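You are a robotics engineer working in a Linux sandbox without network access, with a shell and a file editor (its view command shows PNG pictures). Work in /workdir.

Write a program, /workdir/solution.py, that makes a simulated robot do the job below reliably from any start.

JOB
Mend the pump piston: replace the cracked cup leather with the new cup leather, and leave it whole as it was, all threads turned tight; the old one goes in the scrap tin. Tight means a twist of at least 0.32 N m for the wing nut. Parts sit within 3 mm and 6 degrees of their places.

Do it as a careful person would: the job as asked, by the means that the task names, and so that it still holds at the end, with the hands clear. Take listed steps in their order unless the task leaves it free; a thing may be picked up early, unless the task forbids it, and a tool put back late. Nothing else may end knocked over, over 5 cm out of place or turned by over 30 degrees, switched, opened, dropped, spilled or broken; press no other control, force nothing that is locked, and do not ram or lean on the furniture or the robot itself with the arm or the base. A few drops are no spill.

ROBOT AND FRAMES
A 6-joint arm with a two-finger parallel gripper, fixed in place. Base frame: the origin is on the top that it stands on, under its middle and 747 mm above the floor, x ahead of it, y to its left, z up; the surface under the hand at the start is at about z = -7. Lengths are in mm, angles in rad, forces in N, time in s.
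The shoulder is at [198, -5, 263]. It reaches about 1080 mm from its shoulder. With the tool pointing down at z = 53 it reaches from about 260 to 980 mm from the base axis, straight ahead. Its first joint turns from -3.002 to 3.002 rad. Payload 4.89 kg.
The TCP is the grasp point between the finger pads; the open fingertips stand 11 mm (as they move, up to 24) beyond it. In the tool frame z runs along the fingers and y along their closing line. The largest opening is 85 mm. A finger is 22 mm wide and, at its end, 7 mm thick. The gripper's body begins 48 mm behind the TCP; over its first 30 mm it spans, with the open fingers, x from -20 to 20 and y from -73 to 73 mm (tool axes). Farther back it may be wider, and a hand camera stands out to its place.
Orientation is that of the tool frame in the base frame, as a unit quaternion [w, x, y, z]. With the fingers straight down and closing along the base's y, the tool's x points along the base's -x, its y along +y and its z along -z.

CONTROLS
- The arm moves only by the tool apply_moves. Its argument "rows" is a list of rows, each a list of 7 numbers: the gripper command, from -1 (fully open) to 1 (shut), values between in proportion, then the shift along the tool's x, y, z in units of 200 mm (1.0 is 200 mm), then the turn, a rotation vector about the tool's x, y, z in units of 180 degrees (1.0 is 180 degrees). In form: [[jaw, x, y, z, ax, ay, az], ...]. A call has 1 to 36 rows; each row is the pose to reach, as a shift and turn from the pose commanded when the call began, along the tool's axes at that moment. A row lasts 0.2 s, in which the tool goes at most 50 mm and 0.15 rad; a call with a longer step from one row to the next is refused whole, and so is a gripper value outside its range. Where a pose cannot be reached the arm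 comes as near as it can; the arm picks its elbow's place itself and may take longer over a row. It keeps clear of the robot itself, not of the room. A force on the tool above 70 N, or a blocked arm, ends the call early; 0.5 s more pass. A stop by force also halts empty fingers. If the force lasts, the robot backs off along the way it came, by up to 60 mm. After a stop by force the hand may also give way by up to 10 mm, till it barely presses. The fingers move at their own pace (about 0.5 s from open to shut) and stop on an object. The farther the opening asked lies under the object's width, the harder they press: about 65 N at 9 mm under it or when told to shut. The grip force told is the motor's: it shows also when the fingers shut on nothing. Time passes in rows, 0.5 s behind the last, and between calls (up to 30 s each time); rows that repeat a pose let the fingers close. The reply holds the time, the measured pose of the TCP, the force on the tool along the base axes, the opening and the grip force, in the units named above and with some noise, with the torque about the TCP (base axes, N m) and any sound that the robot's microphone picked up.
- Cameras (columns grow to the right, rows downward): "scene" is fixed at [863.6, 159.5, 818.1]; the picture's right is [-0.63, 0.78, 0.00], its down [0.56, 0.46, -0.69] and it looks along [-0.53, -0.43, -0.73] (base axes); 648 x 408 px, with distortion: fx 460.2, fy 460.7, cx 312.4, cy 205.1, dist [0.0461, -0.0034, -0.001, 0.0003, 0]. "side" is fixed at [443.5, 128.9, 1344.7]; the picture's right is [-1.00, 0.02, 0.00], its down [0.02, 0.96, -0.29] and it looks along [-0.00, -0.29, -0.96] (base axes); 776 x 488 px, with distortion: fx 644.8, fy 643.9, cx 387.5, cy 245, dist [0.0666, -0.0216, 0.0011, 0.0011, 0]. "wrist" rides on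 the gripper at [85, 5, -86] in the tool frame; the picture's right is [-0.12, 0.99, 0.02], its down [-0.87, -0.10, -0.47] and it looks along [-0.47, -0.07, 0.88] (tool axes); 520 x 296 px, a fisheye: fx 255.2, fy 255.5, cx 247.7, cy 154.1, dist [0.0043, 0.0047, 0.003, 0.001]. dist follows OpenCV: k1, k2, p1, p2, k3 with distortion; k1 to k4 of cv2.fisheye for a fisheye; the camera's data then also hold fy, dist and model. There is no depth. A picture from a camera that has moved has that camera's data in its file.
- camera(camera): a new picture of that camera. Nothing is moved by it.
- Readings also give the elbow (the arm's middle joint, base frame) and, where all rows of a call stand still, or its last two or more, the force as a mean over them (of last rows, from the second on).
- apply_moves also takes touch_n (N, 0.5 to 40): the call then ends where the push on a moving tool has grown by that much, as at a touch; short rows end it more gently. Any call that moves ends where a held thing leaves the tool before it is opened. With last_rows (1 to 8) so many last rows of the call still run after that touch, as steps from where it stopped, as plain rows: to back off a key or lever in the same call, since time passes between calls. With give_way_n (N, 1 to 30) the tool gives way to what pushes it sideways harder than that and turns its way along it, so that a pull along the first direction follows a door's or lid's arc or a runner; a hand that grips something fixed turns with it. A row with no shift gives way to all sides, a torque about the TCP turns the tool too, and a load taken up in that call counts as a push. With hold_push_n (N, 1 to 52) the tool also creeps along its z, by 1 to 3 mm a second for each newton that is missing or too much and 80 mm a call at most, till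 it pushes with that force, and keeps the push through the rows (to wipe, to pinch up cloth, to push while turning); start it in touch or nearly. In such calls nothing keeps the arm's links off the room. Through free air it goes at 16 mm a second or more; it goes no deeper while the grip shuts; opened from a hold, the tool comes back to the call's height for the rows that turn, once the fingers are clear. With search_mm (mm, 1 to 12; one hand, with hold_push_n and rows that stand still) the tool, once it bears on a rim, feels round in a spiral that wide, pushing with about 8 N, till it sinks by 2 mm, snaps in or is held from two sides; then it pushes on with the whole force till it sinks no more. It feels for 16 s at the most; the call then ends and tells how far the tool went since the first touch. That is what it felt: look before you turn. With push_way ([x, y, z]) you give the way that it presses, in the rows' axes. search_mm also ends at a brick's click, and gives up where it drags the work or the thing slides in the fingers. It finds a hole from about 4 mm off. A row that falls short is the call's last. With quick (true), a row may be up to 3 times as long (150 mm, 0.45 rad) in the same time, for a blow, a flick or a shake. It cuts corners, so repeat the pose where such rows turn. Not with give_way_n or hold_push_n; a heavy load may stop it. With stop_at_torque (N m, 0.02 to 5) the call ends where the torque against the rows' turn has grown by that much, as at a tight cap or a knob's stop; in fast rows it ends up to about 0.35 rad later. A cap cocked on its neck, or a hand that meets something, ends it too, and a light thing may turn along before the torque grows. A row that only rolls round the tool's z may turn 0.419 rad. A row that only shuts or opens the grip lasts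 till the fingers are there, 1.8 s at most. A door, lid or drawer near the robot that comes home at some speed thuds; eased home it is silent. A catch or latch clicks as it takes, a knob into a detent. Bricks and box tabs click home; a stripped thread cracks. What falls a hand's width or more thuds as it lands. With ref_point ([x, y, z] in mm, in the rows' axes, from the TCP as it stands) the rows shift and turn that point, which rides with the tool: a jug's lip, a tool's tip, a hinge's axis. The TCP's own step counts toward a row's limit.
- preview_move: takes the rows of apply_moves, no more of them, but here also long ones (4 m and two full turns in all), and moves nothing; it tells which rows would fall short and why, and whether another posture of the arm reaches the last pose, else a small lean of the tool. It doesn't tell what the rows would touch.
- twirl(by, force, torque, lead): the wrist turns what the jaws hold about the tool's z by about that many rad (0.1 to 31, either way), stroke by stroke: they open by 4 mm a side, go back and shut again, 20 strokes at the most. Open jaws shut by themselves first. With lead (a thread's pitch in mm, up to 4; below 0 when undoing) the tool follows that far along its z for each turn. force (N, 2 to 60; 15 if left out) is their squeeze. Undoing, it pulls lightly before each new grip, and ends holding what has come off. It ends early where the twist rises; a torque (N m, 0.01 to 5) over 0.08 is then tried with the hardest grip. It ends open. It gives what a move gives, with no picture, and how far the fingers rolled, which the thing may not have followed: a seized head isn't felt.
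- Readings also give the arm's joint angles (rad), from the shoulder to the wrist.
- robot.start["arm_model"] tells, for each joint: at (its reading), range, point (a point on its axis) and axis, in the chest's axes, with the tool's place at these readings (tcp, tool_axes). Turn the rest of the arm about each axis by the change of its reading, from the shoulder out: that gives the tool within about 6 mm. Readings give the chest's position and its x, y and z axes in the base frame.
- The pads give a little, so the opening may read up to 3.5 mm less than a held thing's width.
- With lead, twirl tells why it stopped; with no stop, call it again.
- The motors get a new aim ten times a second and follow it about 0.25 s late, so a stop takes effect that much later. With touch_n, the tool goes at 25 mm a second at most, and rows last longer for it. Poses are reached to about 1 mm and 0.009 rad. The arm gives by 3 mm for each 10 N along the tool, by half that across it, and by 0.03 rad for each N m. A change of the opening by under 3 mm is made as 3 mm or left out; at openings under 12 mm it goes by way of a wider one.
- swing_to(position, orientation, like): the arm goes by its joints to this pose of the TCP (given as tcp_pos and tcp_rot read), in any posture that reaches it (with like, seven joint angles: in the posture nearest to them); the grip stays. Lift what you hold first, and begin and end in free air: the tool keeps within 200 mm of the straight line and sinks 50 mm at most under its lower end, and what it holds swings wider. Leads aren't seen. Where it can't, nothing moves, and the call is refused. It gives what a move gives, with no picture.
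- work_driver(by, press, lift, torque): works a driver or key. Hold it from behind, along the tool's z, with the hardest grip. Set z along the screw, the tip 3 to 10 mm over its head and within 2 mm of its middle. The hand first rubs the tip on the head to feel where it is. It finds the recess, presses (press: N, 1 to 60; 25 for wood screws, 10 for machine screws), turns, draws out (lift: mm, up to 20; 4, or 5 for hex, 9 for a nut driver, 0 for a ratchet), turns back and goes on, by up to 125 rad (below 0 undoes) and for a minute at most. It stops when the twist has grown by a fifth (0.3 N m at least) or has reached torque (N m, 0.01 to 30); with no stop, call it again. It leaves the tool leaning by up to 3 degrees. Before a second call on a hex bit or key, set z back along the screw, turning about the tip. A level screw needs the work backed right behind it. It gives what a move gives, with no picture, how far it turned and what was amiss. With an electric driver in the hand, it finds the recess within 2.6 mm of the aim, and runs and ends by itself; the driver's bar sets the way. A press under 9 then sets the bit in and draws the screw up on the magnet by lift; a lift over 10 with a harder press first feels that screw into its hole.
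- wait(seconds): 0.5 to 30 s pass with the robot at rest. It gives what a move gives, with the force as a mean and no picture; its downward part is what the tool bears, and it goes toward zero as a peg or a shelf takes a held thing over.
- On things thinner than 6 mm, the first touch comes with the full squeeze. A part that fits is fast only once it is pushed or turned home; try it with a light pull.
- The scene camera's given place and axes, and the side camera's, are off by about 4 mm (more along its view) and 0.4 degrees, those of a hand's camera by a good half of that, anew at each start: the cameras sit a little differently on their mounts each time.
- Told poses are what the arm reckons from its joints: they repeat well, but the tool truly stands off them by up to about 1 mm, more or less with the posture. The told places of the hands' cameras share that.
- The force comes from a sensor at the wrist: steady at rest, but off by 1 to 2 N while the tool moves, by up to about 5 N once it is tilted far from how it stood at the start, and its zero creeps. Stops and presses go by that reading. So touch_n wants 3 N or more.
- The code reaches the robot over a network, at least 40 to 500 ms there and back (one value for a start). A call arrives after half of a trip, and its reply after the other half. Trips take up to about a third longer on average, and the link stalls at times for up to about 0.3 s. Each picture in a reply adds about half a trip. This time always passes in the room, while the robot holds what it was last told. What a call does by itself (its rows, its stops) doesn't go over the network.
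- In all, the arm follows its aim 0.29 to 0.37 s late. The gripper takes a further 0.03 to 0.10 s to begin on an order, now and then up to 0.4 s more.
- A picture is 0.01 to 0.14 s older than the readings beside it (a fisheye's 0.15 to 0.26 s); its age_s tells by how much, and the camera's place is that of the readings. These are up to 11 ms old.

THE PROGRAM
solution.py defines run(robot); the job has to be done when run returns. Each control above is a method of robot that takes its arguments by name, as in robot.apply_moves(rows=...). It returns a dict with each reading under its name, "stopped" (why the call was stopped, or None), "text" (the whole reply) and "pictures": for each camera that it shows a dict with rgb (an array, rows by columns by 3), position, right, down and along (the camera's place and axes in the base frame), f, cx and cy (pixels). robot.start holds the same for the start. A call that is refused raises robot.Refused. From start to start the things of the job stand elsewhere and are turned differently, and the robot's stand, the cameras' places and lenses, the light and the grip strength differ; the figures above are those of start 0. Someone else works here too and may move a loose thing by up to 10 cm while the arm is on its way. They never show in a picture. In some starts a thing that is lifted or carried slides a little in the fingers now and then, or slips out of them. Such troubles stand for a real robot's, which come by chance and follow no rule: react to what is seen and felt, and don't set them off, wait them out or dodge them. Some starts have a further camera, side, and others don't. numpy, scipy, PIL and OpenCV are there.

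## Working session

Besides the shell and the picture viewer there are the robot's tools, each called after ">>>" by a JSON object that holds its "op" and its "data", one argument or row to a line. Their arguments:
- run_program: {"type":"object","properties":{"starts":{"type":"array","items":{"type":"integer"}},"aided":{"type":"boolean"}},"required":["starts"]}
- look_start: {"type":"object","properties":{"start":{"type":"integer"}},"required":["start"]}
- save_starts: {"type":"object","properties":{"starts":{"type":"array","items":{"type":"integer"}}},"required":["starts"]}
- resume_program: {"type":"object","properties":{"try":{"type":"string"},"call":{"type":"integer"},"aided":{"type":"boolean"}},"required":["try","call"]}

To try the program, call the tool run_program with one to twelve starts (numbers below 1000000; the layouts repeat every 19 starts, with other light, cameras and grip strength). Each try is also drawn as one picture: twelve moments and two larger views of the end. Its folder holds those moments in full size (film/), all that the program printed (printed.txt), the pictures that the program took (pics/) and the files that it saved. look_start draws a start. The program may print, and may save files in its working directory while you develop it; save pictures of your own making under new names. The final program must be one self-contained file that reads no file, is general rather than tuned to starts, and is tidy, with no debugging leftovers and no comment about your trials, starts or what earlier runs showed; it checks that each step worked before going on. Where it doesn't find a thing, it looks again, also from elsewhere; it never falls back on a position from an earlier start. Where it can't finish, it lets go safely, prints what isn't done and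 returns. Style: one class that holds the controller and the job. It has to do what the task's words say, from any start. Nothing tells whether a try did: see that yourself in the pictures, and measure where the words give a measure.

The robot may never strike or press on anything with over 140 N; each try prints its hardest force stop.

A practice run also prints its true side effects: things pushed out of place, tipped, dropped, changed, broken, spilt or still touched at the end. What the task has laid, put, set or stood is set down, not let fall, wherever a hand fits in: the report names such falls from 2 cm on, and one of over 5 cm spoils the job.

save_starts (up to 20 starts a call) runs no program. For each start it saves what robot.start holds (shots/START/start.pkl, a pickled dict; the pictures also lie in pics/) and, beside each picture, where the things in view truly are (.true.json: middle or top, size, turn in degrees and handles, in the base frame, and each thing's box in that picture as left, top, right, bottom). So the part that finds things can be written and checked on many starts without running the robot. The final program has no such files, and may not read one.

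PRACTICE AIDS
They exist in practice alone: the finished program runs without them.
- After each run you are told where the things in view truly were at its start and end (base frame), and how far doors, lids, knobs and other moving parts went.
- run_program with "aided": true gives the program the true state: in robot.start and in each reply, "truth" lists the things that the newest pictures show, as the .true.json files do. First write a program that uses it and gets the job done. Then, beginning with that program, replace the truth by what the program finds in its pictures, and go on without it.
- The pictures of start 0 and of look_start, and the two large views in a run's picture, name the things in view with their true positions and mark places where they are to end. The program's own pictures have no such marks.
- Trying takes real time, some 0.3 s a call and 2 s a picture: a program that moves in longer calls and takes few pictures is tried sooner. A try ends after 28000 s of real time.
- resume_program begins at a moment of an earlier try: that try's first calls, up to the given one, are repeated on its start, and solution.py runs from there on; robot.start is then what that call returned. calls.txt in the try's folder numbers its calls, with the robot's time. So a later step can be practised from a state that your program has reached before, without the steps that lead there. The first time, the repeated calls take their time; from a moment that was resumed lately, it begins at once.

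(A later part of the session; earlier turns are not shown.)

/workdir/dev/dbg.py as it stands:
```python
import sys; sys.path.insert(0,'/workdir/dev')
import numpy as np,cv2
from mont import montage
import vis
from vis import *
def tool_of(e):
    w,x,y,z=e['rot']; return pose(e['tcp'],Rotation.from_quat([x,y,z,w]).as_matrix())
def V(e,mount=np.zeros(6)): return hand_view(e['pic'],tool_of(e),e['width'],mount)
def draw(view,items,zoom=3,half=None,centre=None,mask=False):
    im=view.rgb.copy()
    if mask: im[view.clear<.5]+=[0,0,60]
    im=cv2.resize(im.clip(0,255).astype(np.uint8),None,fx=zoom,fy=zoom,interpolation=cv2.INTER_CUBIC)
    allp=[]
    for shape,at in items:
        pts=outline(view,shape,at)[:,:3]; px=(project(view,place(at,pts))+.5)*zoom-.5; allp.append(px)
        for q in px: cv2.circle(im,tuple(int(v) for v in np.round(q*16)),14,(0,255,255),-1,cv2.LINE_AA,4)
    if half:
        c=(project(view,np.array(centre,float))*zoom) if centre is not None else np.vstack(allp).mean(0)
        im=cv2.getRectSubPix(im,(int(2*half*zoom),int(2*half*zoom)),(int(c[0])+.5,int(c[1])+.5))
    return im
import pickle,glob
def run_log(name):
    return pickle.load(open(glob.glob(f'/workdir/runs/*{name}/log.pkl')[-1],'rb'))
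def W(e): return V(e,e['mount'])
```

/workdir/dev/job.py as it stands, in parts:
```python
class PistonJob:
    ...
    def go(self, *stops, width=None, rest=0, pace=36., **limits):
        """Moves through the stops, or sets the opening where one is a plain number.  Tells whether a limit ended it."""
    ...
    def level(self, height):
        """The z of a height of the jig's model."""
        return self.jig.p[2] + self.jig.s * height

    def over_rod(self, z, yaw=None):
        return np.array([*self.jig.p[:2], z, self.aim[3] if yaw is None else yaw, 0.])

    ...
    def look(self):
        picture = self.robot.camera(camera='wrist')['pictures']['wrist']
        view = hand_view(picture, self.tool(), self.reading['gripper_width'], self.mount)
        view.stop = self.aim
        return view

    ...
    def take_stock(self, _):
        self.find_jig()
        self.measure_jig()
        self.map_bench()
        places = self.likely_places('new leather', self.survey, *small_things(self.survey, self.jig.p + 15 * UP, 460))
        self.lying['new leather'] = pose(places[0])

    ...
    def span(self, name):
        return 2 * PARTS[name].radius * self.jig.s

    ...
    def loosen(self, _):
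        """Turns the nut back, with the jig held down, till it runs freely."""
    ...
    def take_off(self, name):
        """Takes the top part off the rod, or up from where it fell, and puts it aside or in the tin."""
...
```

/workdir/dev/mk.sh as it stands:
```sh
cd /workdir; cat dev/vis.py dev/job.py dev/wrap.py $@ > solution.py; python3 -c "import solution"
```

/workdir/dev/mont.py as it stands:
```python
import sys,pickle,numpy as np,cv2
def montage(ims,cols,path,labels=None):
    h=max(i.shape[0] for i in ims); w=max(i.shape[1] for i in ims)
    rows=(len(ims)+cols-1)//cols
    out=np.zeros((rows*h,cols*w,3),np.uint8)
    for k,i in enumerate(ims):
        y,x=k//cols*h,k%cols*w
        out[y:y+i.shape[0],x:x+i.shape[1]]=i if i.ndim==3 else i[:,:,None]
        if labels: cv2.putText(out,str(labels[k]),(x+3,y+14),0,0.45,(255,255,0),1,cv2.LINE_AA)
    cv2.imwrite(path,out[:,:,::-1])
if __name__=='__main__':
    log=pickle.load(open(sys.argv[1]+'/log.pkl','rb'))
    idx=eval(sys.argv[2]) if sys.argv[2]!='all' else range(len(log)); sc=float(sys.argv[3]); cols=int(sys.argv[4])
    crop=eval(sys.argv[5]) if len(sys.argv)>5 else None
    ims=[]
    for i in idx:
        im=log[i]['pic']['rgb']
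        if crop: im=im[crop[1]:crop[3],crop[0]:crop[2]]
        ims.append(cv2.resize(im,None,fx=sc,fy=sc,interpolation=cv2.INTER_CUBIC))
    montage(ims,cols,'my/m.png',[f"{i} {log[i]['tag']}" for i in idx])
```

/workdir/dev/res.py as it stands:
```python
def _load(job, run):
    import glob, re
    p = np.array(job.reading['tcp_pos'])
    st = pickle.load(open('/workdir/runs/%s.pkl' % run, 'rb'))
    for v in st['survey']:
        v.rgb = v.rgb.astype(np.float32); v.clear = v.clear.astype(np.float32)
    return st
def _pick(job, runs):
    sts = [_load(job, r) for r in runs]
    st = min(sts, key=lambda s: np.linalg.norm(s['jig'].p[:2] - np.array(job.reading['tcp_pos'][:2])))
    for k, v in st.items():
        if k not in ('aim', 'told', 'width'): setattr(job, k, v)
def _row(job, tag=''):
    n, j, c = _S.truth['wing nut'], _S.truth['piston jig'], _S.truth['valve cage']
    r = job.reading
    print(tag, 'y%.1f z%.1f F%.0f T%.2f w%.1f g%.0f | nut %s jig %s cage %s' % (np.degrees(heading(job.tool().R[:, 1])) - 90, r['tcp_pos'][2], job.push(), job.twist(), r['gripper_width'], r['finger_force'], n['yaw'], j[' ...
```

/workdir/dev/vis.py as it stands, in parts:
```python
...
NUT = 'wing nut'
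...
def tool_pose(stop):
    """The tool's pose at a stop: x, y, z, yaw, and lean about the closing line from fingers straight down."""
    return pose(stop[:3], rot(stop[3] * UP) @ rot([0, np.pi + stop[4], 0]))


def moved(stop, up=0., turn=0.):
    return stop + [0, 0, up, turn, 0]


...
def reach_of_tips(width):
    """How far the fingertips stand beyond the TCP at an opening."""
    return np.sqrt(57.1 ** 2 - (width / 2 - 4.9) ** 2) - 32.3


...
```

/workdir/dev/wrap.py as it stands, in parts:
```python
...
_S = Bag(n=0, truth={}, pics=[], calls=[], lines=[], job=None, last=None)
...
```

View /tmp/a.png

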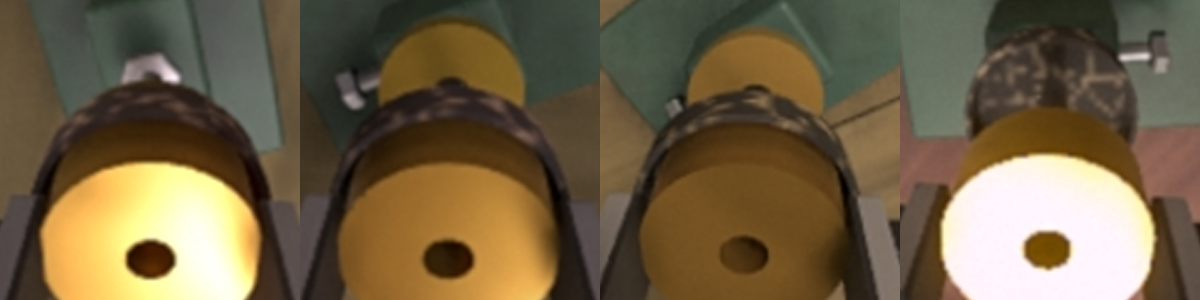

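```bash
cd /workdir && grep -A1 "clings" runs/033_start99/trace.txt runs/033_start102/trace.txt -h | grep let_go | cut -c1-110; python3 - <<'EOF'
import sys; sys.path.insert(0,'/workdir/dev')
from dbg import *
for r,ns in (('033_start99',(106,113,121,133,190)),('033_start102',(104,143)),('033_start103',(116,))):
    for e in run_log(r):
        if e['n'] in ns:
            print(r[-3:],e['n'],[(k[:7],e['truth'][k]['foot_top_z'],e['truth'][k]['tilt'],e['truth'][k]['yaw']) for k in ('piston plate','cracked cup leather','brass spreader')])
    print({k:e['truth'][k]['size'] for k in ('piston plate','cracked cup leather','brass spreader')}, e['jig'].s)
print(e['truth']['piston plate'])
EOF
for d in runs/03[023]*; do echo -n "$(basename $d | cut -d_ -f2) $(grep -m1 -o 'measured.* s[01].[0-9]*' $d/trace.txt | grep -o 's[01].[0-9]*') $(grep -m1 check_leather $d/trace.txt | grep -o 'F\[[^]]*\]\|w[0-9.]* g[0-9]*' | tr '\n' ' ') $(grep -m1 -o ' stays.*' $d/trace.txt)"; echo; done
```

```text
   114 t273 let_go r2 p[506.8 -273.1 165.3] y15.5 j-1.08 F[-0.05 0.02 -3.24] T[0.02 -0.03 0.00] w42.5 g30  
   134 t315 let_go r2 p[506.6 -272.8 165.8] y-53.7 j0.13 F[-0.12 -0.01 -3.04] T[-0.03 -0.01 -0.02] w43.3 g35  
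   153 t353 let_go r2 p[506.6 -272.4 166.3] y-113.9 j1.18 F[-0.22 0.04 -3.05] T[0.00 -0.04 -0.01] w43.3 g34  
   172 t395 let_go r2 p[507.0 -272.4 166.3] y-23.7 j-0.39 F[-0.09 -0.17 -3.51] T[-0.01 -0.02 -0.01] w43.3 g31 
   191 t432 let_go r2 p[506.9 -272.2 165.7] y-83.5 j0.65 F[0.18 -0.16 -2.61] T[0.01 0.04 -0.01] w43.3 g31  
   210 t470 let_go r2 p[507.7 -271.7 165.8] y-143.7 j1.70 F[0.03 0.33 -3.07] T[-0.09 0.01 -0.01] w43.3 g31  
   229 t512 let_go r2 p[507.3 -272.2 166.1] y-23.4 j-0.40 F[0.19 0.05 -2.41] T[-0.05 0.02 -0.01] w43.3 g31  
   248 t551 let_go r2 p[507.3 -272.4 165.9] y-83.5 j0.65 F[0.05 0.06 -3.17] T[-0.01 0.01 -0.02] w43.3 g31  
   105 t210 let_go r2 p[459.5 -272.0 168.9] y11.7 j-1.08 F[-0.28 -0.04 -3.12] T[-0.01 0.00 -0.02] w43.2 g71  
   125 t244 let_go r2 p[459.0 -271.4 169.2] y-57.6 j0.13 F[0.27 -0.40 -2.62] T[0.03 0.01 0.00] w43.2 g74  
   144 t275 let_go r2 p[459.4 -271.3 168.9] y-117.9 j1.18 F[-0.19 -0.49 -2.61] T[0.01 0.01 0.00] w43.2 g74  
   163 t309 let_go r2 p[458.8 -271.6 168.8] y-27.9 j-0.39 F[0.04 -0.45 -3.02] T[0.02 0.04 -0.01] w43.2 g74  
   182 t340 let_go r2 p[459.2 -271.5 169.3] y-87.9 j0.66 F[-0.43 -0.40 -3.15] T[0.03 -0.05 -0.01] w43.2 g74  
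   201 t370 let_go r2 p[459.7 -271.2 168.9] y-147.8 j1.70 F[-0.06 -0.93 -2.86] T[0.12 -0.02 -0.02] w43.2 g74  
   220 t400 let_go r2 p[459.1 -271.5 168.7] y-177.9 j2.23 F[-0.77 -0.71 -3.78] T[0.12 -0.07 0.00] w43.2 g74  
   240 t434 let_go r2 p[459.1 -271.3 169.4] y77.2 j-2.23 F[-0.37 -0.52 -2.96] T[0.05 -0.01 0.00] w42.8 g71  
t99 106 [('piston ', [65.0, 74.0], 0, -150.0), ('cracked', [74.0, 89.0], 0, -150.0), ('brass s', [78.0, 102.0], 0, -150.0)]
t99 113 [('piston ', [114.0, 124.0], 0, -150.0), ('cracked', [124.0, 139.0], 0, -150.0), ('brass s', [127.0, 152.0], 0, -150.0)]
t99 133 [('piston ', [115.0, 124.0], 0, -150.0), ('cracked', [124.0, 139.0], 0, -150.0), ('brass s', [128.0, 152.0], 0, -150.0)]
t99 190 [('piston ', [65.0, 74.0], 0, -151.0), ('cracked', [124.0, 139.0], 0, -151.0), ('brass s', [128.0, 152.0], 0, -151.0)]
{'piston plate': [45.0, 45.0, 9.0], 'cracked cup leather': [52.0, 52.0, 15.0], 'brass spreader': [44.0, 44.0, 24.0]} 0.9214096511228268
102 104 [('piston ', [68.0, 77.0], 0, -172.0), ('cracked', [128.0, 143.0], 0, -172.0), ('brass s', [131.0, 156.0], 0, -172.0)]
102 143 [('piston ', [68.0, 77.0], 0, -172.0), ('cracked', [127.0, 142.0], 0, -172.0), ('brass s', [131.0, 155.0], 0, -172.0)]
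{'piston plate': [44.0, 44.0, 9.0], 'cracked cup leather': [52.0, 52.0, 15.0], 'brass spreader': [44.0, 44.0, 24.0]} 0.9265031920635866
103 116 [('piston ', [66.0, 75.0], 0, -136.0), ('cracked', [75.0, 90.0], 0, -136.0), ('brass s', [130.0, 155.0], 0, -136.0)]
{'piston plate': [46.0, 46.0, 9.0], 'cracked cup leather': [53.0, 53.0, 15.0], 'brass spreader': [45.0, 45.0, 25.0]} 0.9484210057698235
{'name': 'piston plate', 'centre': [155.0, 516.0, 70.0], 'size': [46.0, 46.0, 9.0], 'yaw': -137.0, 'tilt': 0, 'foot_top_z': [66.0, 75.0]}
start83 s0.924 F[-0.40 -0.30 -3.30] w43.6 g47   stays 11.9 42.7
start85 s0.920 F[-0.20 0.10 -2.70] w43.2 g40   stays 13.0 -10.5
start87 s0.949 F[0.30 -0.40 -3.60] w43.9 g30   stays 39.6 3.42
start95 s0.951 F[-0.10 0.10 -3.70] w45.2 g78   stays 44.2 16.7
start96 s0.954  
start97 s0.986 F[-0.40 -0.60 -2.40] w45.9 g45   stays 46.1 -1.40
start98 s0.983  
start100 s0.949 F[-0.60 0.20 -3.00] w45.4 g60   stays 58.0 9.30
start101 s0.953 F[-0.30 -0.10 -2.60] w44.3 g73   stays 41.4 0.28
start102 s0.927 F[0.00 0.10 -3.10] w43.2 g71   stays 19.3 49.7
start103 s0.948 F[0.20 -0.40 -2.90] w44.1 g53   stays 21.4 1.12
start104 s0.927 F[0.30 -0.60 -3.50] w43.2 g68   stays 38.5 1.37
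start105 s0.967 F[-0.40 -0.70 -3.90] w45.6 g47   stays 35.8 1.07
start106 s0.939 F[-0.20 0.20 -2.90] w43.5 g49   stays 55.8 5.35
start99 s0.921 F[-0.10 0.10 -3.10] w42.5 g30   stays -52.0 -32.9
```

```bash
cd /workdir && for r in 019_start80 019_start83; do grep -E "see jig old|closed spreader|closed old|felt" runs/$r/trace.txt | head -4 | cut -c1-170; grep -c "F\[[^ ]* [^ ]* [45][0-9]\." runs/$r/trace.txt; done; for r in 033_start99 033_start102 030_start83 033_start104 030_start85 033_start106 033_start100 033_start103; do python3 - <<EOF
import sys; sys.path.insert(0,'/workdir/dev')
from dbg import *
e=run_log('$r')[4]; print('$r',[e['truth'][k]['foot_top_z'] for k in ('piston plate','cracked cup leather','brass spreader','valve cage','wing nut')], end=' ')
EOF
grep " loosen " runs/$r/trace.txt | grep -v STEP | sed -E 's/.*T\[[^ ]+ [^ ]+ ([^ ]+)\].*/\1/' | tr '\n' ' '; echo; done
```

```text
#26 felt True 0.30 | piston jig [507 -274] z-8 y-154 t0 | wing nut [507 -274] z130 y-154 t0
#99 closed spreader <[0.19 0.00 37.6] y167.7 t180.0 s0.918> | spreader [506 -274] z77 y-153 t0
#109 see jig old leather True <[506.2 -273.4 -6.95] y27.0 t0.0 s0.918 sc0.53> 0.53 230.6 137.0 [0.53 0.07 0.00] | old leather [507 -274] z74 y-153 t0 | piston jig [507 -2
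0
0
033_start99 [[64.0, 74.0], [74.0, 89.0], [77.0, 102.0], [102.0, 130.0], [130.0, 154.0]] -0.05 -0.06 -0.06 
033_start102 [[68.0, 77.0], [77.0, 92.0], [81.0, 105.0], [105.0, 133.0], [133.0, 157.0]] -0.49 -0.07 -0.08 -0.07 
030_start83 [[68.0, 77.0], [77.0, 92.0], [81.0, 105.0], [105.0, 133.0], [133.0, 157.0]] -0.47 -0.04 -0.05 -0.05 
033_start104 [[66.0, 76.0], [76.0, 90.0], [79.0, 104.0], [104.0, 131.0], [131.0, 156.0]] -0.06 -0.07 -0.06 
030_start85 [[66.0, 76.0], [76.0, 90.0], [79.0, 104.0], [103.0, 131.0], [131.0, 156.0]] -0.62 -0.06 -0.07 -0.07 
033_start106 [[66.0, 75.0], [75.0, 90.0], [79.0, 104.0], [104.0, 132.0], [132.0, 157.0]] -0.05 -0.06 -0.03 
033_start100 [[68.0, 77.0], [77.0, 93.0], [81.0, 106.0], [106.0, 135.0], [135.0, 160.0]] -0.05 -0.05 -0.05 
033_start103 [[66.0, 75.0], [75.0, 90.0], [79.0, 104.0], [104.0, 132.0], [132.0, 157.0]] -0.06 -0.03 -0.04 
```

```bash
cd /workdir && ls runs/033_start99/state* runs/033_start102/state* | tr '\n' ' ' | sed 's/runs.033_start//g'; cat > dev/x6.py <<'EOF'


def _dev(job):
    global HOLD_DOWN
    HOLD_DOWN = 10.
    job.take_stock(None)
    job.loosen(None)
    job.take_off(NUT); job.take_off('valve cage')
    try:
        job.take_off('spreader')
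    except RuntimeError as e:
        print(e)
EOF
sh dev/mk.sh dev/res.py dev/x6.py
```

```text
102/state_0.pkl 102/state_104.pkl 102/state_124.pkl 102/state_143.pkl 102/state_162.pkl 102/state_18.pkl 102/state_181.pkl 102/state_200.pkl 102/state_219.pkl 102/state_239.pkl 102/state_35.pkl 102/state_78.pkl 102/state_93.pkl 99/state_0.pkl 99/state_102.pkl 99/state_113.pkl 99/state_133.pkl 99/state_152.pkl 99/state_171.pkl 99/state_18.pkl 99/state_190.pkl 99/state_209.pkl 99/state_228.pkl 99/state_247.pkl 99/state_34.pkl 99/state_87.pkl 
```

>>> {"op": "run_program", "data": {
  "starts": [99,102],
  "aided": true
}}

```text
start 99: the program ran to its end; ended at 275 s after 115 calls; force stops 0; side effects: pp spreader is still touched; picture: runs/035_start99/film.png
truly, at the start (base frame, mm): piston jig middle [507.0, -274.0, 66.0], turned -154.0 degrees; piston plate middle [507.0, -274.0, 69.0], turned -154.0 degrees; cup leather middle [714.0, -259.0, 9.0], turned -80.0 degrees; brass spreader middle [507.0, -274.0, 90.0], turned -154.0 degrees; valve cage middle [507.0, -274.0, 116.0], turned -154.0 degrees; wing nut middle [507.0, -274.0, 142.0], turned -154.0 degrees; cracked cup leather middle [507.0, -274.0, 81.0], turned -154.0 degrees; scrap tin top [199.0, -295.0, -4.0], turned 171.0 degrees; spares board middle [697.0, -214.0, -3.0], turned 162.0 degrees
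truly, at the end (base frame, mm): piston jig middle [507.0, -274.0, 66.0], turned -148.0 degrees; piston plate middle [507.0, -273.0, 69.0], turned -148.0 degrees; cup leather middle [714.0, -259.0, 9.0], turned -80.0 degrees; brass spreader middle [507.0, -273.0, 140.0], turned -148.0 degrees; valve cage middle [552.0, -104.0, 6.0], turned -118.0 degrees; wing nut middle [447.0, -109.0, 4.0], turned 106.0 degrees; cracked cup leather middle [507.0, -273.0, 132.0], turned -148.0 degrees; scrap tin top [199.0, -295.0, -4.0], turned 171.0 degrees; spares board middle [697.0, -214.0, -3.0], turned 162.0 degrees; scrap tin middle [199.0, -295.0, 7.0], turned 171.0 degrees; frog game leaflet middle [776.0, -534.0, 119.0], turned -174.0 degrees; pump piston leaflet middle [179.0, -555.0, 119.0], turned 179.0 degrees
the old leather clings to the spreader

start 102: the program ran to its end; ended at 208 s after 104 calls; force stops 0; side effects: pp spreader is still touched; picture: runs/035_start102/film.png
truly, at the start (base frame, mm): piston jig middle [460.0, -273.0, 69.0], turned -172.0 degrees; piston plate middle [460.0, -273.0, 72.0], turned -172.0 degrees; cup leather middle [713.0, -268.0, 8.0], turned 96.0 degrees; brass spreader middle [460.0, -273.0, 93.0], turned -172.0 degrees; valve cage middle [460.0, -273.0, 119.0], turned -172.0 degrees; wing nut middle [460.0, -273.0, 145.0], turned -172.0 degrees; cracked cup leather middle [460.0, -273.0, 85.0], turned -172.0 degrees; scrap tin top [208.0, -341.0, 0.0], turned 180.0 degrees; scrap tin middle [208.0, -341.0, 11.0], turned 180.0 degrees; spares board middle [672.0, -358.0, 0.0], turned -159.0 degrees
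truly, at the end (base frame, mm): piston jig middle [459.0, -272.0, 69.0], turned -172.0 degrees; piston plate middle [459.0, -272.0, 72.0], turned -172.0 degrees; cup leather middle [713.0, -268.0, 8.0], turned 96.0 degrees; brass spreader middle [459.0, -272.0, 143.0], turned -172.0 degrees; valve cage middle [360.0, -127.0, 9.0], turned -173.0 degrees; wing nut middle [600.0, -168.0, 8.0], turned -76.0 degrees; cracked cup leather middle [459.0, -272.0, 135.0], turned -172.0 degrees; scrap tin top [208.0, -341.0, 0.0], turned 180.0 degrees; spares board middle [672.0, -358.0, 0.0], turned -159.0 degrees; scrap tin middle [208.0, -341.0, 11.0], turned 180.0 degrees; pump piston leaflet middle [207.0, -538.0, 119.0], turned 171.0 degrees
the old leather clings to the spreader
```

```bash
cd /workdir && grep "see jig spreader" runs/033_start102/trace.txt | head -1 | cut -c1-30; cat > dev/x6.py <<'EOF'


def _dev(job):
    _pick(job, ['033_start99/state_113', '033_start102/state_104'])
    job.held = None
    s = job.jig.s
    def z(n): return _S.truth[n]['foot_top_z'][0]
    def y(n): return _S.truth[n]['yaw']
    job.look()
    g = job.over_rod(job.level(92.5) + 15 + reach_of_tips(job.span('spreader') - 2))
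    op, sh = job.span('spreader') + 18, job.span('spreader') - 10
    Y = np.r_[tool_pose(g).R[:, 1], 0, 0]; X = np.r_[tool_pose(g).R[:, 0], 0, 0]
    def test(tag):
        job.go(op, g, g, sh, rest=2); z0 = z('cracked cup leather')
        job.go(moved(g, 10), rest=2); free = z('cracked cup leather') - z0 < 3
        print(tag, 'FREE' if free else 'clings', z('piston plate'), y('cracked cup leather'), y('brass spreader'), _S.truth['piston jig']['centre'])
        job.go(g, pace=4); job.go(op, rest=1)
        return free
    job.go(moved(g, 20), width=op)
    job.go(g + 3 * Y, g + 3 * Y, sh, op, g - 3 * Y, g - 3 * Y, sh, op, rest=1)
    if test('B'): return
    job.go(g, sh, g + 3 * X, g - 3 * X, g + 3 * Y, g - 3 * Y, g, op, rest=1)
    if test('A'): return
    l = moved(g, -11)
    job.go(75., l, l, job.span('old leather') - 10, l, 75., g, rest=1)
    if test('D'): return
    job.go(75., l, l, job.span('old leather') - 10, l, moved(l, turn=.8), l, moved(l, turn=.8), l, 75., g, rest=1)
    if test('D2'): return
    d = (g[2] - (job.level(105.3) + reach_of_tips(50))) / 200
    j = lambda w: 1 - w / 42.5
    a = .2 / np.pi
    o = job.robot.apply_moves(rows=[[j(72), 0, 2/200, 0, a/2, 0, 0], [j(72), 0, 4/200, d, a, 0, 0]] + [[j(72), 0, 4/200, d, a, 0, 0]] * 2 + [[j(38), 0, 4/200, d, a, 0, 0]] * 3 + [[j(72), 0, 4/200, d, a, 0, 0]] + [[j(72), 0, 2/200, 0, a/2, 0, 0], [j(72), 0, 0, 0, 0, 0, 0]])
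    print(o['stopped'])
    if test('H'): return
EOF
sh dev/mk.sh dev/res.py dev/x6.py
```

```text
#97 see jig spreader True <[45
```

>>> {"op": "resume_program", "data": {
  "try": "runs/033_start99",
  "call": 106,
  "aided": true
}}

```text
start 99: the program ran to its end; ended at 297 s after 18 calls; force stops 0; side effects: pp worn is still touched; picture: runs/036_start99/film.png
truly, at the start (base frame, mm): piston jig middle [507.0, -274.0, 66.0], turned -154.0 degrees; piston plate middle [507.0, -274.0, 69.0], turned -154.0 degrees; cup leather middle [714.0, -259.0, 9.0], turned -80.0 degrees; brass spreader middle [507.0, -274.0, 90.0], turned -154.0 degrees; valve cage middle [507.0, -274.0, 116.0], turned -154.0 degrees; wing nut middle [507.0, -274.0, 142.0], turned -154.0 degrees; cracked cup leather middle [507.0, -274.0, 81.0], turned -154.0 degrees; scrap tin top [199.0, -295.0, -4.0], turned 171.0 degrees; spares board middle [697.0, -214.0, -3.0], turned 162.0 degrees
truly, at the end (base frame, mm): piston jig middle [508.0, -272.0, 66.0], turned -150.0 degrees; piston plate middle [509.0, -272.0, 69.0], turned -127.0 degrees; cup leather middle [714.0, -259.0, 9.0], turned -80.0 degrees; brass spreader middle [508.0, -272.0, 90.0], turned -126.0 degrees; valve cage middle [552.0, -104.0, 6.0], turned -120.0 degrees; wing nut middle [447.0, -110.0, 4.0], turned 106.0 degrees; cracked cup leather middle [508.0, -272.0, 81.0], turned -126.0 degrees; scrap tin top [199.0, -295.0, -4.0], turned 171.0 degrees; spares board middle [697.0, -214.0, -3.0], turned 162.0 degrees; scrap tin middle [199.0, -295.0, 7.0], turned 171.0 degrees; frog game leaflet middle [776.0, -534.0, 119.0], turned -174.0 degrees; pump piston leaflet middle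 [179.0, -555.0, 119.0], turned 179.0 degrees
B clings 65.0 -150.0 -150.0 [508.0, -273.0, 66.0]
A clings 65.0 -150.0 -150.0 [508.0, -272.0, 66.0]
D clings 64.0 -150.0 -150.0 [508.0, -272.0, 66.0]
 call last):
  File "solution.py", line 1425, in run
    _dev(_S.job)
    ~~~~^^^^^^^^
  File "solution.py", line 1476, in _dev
    job.go(75., l, l, job.span('old leather') - 10, l, moved(l, turn=.8), l, moved(l, turn=.8), l, 75., g, rest=1)
    ~~~~~~^^^^^^^^^^^^^^^^^^^^^^^^^^^^^^^^^^^^^^^^^^^^^^^^^^^^^^^^^^^^^^^^^^^^^^^^^^^^^^^^^^^^^^^^^^^^^^^^^^^^^^^^
  File "solution.py", line 550, in go
    if self.send(path[:count], limits):
       ~~~~~~~~~^^^^^^^^^^^^^^^^^^^^^^
  File "solution.py", line 579, in send
    raise RuntimeError(why or 'the arm fell short')
RuntimeError: the arm fell short
```

>>> {"op": "resume_program", "data": {
  "try": "runs/033_start102",
  "call": 96,
  "aided": true
}}

```text
start 102: the program ran to its end; ended at 209 s after 7 calls; force stops 0; side effects: none; picture: runs/037_start102/film.png
truly, at the start (base frame, mm): piston jig middle [460.0, -273.0, 69.0], turned -172.0 degrees; piston plate middle [460.0, -273.0, 72.0], turned -172.0 degrees; cup leather middle [713.0, -268.0, 8.0], turned 96.0 degrees; brass spreader middle [460.0, -273.0, 93.0], turned -172.0 degrees; valve cage middle [460.0, -273.0, 119.0], turned -172.0 degrees; wing nut middle [460.0, -273.0, 145.0], turned -172.0 degrees; cracked cup leather middle [460.0, -273.0, 85.0], turned -172.0 degrees; scrap tin top [208.0, -341.0, 0.0], turned 180.0 degrees; scrap tin middle [208.0, -341.0, 11.0], turned 180.0 degrees; spares board middle [672.0, -358.0, 0.0], turned -159.0 degrees
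truly, at the end (base frame, mm): piston jig middle [460.0, -273.0, 69.0], turned -172.0 degrees; piston plate middle [460.0, -272.0, 72.0], turned -173.0 degrees; cup leather middle [713.0, -268.0, 8.0], turned 96.0 degrees; brass spreader middle [460.0, -272.0, 93.0], turned -174.0 degrees; valve cage middle [401.0, -108.0, 9.0], turned -172.0 degrees; wing nut middle [611.0, -183.0, 8.0], turned -106.0 degrees; cracked cup leather middle [460.0, -272.0, 85.0], turned -173.0 degrees; scrap tin top [208.0, -341.0, 0.0], turned 180.0 degrees; spares board middle [672.0, -358.0, 0.0], turned -159.0 degrees; scrap tin middle [208.0, -341.0, 11.0], turned 180.0 degrees; pump piston leaflet middle [207.0, -538.0, 119.0], turned 171.0 degrees; frog game case middle [491.0, -355.0, -248.0], turned 124.0 degrees
B FREE 68.0 -173.0 -174.0 [460.0, -273.0, 69.0]
```

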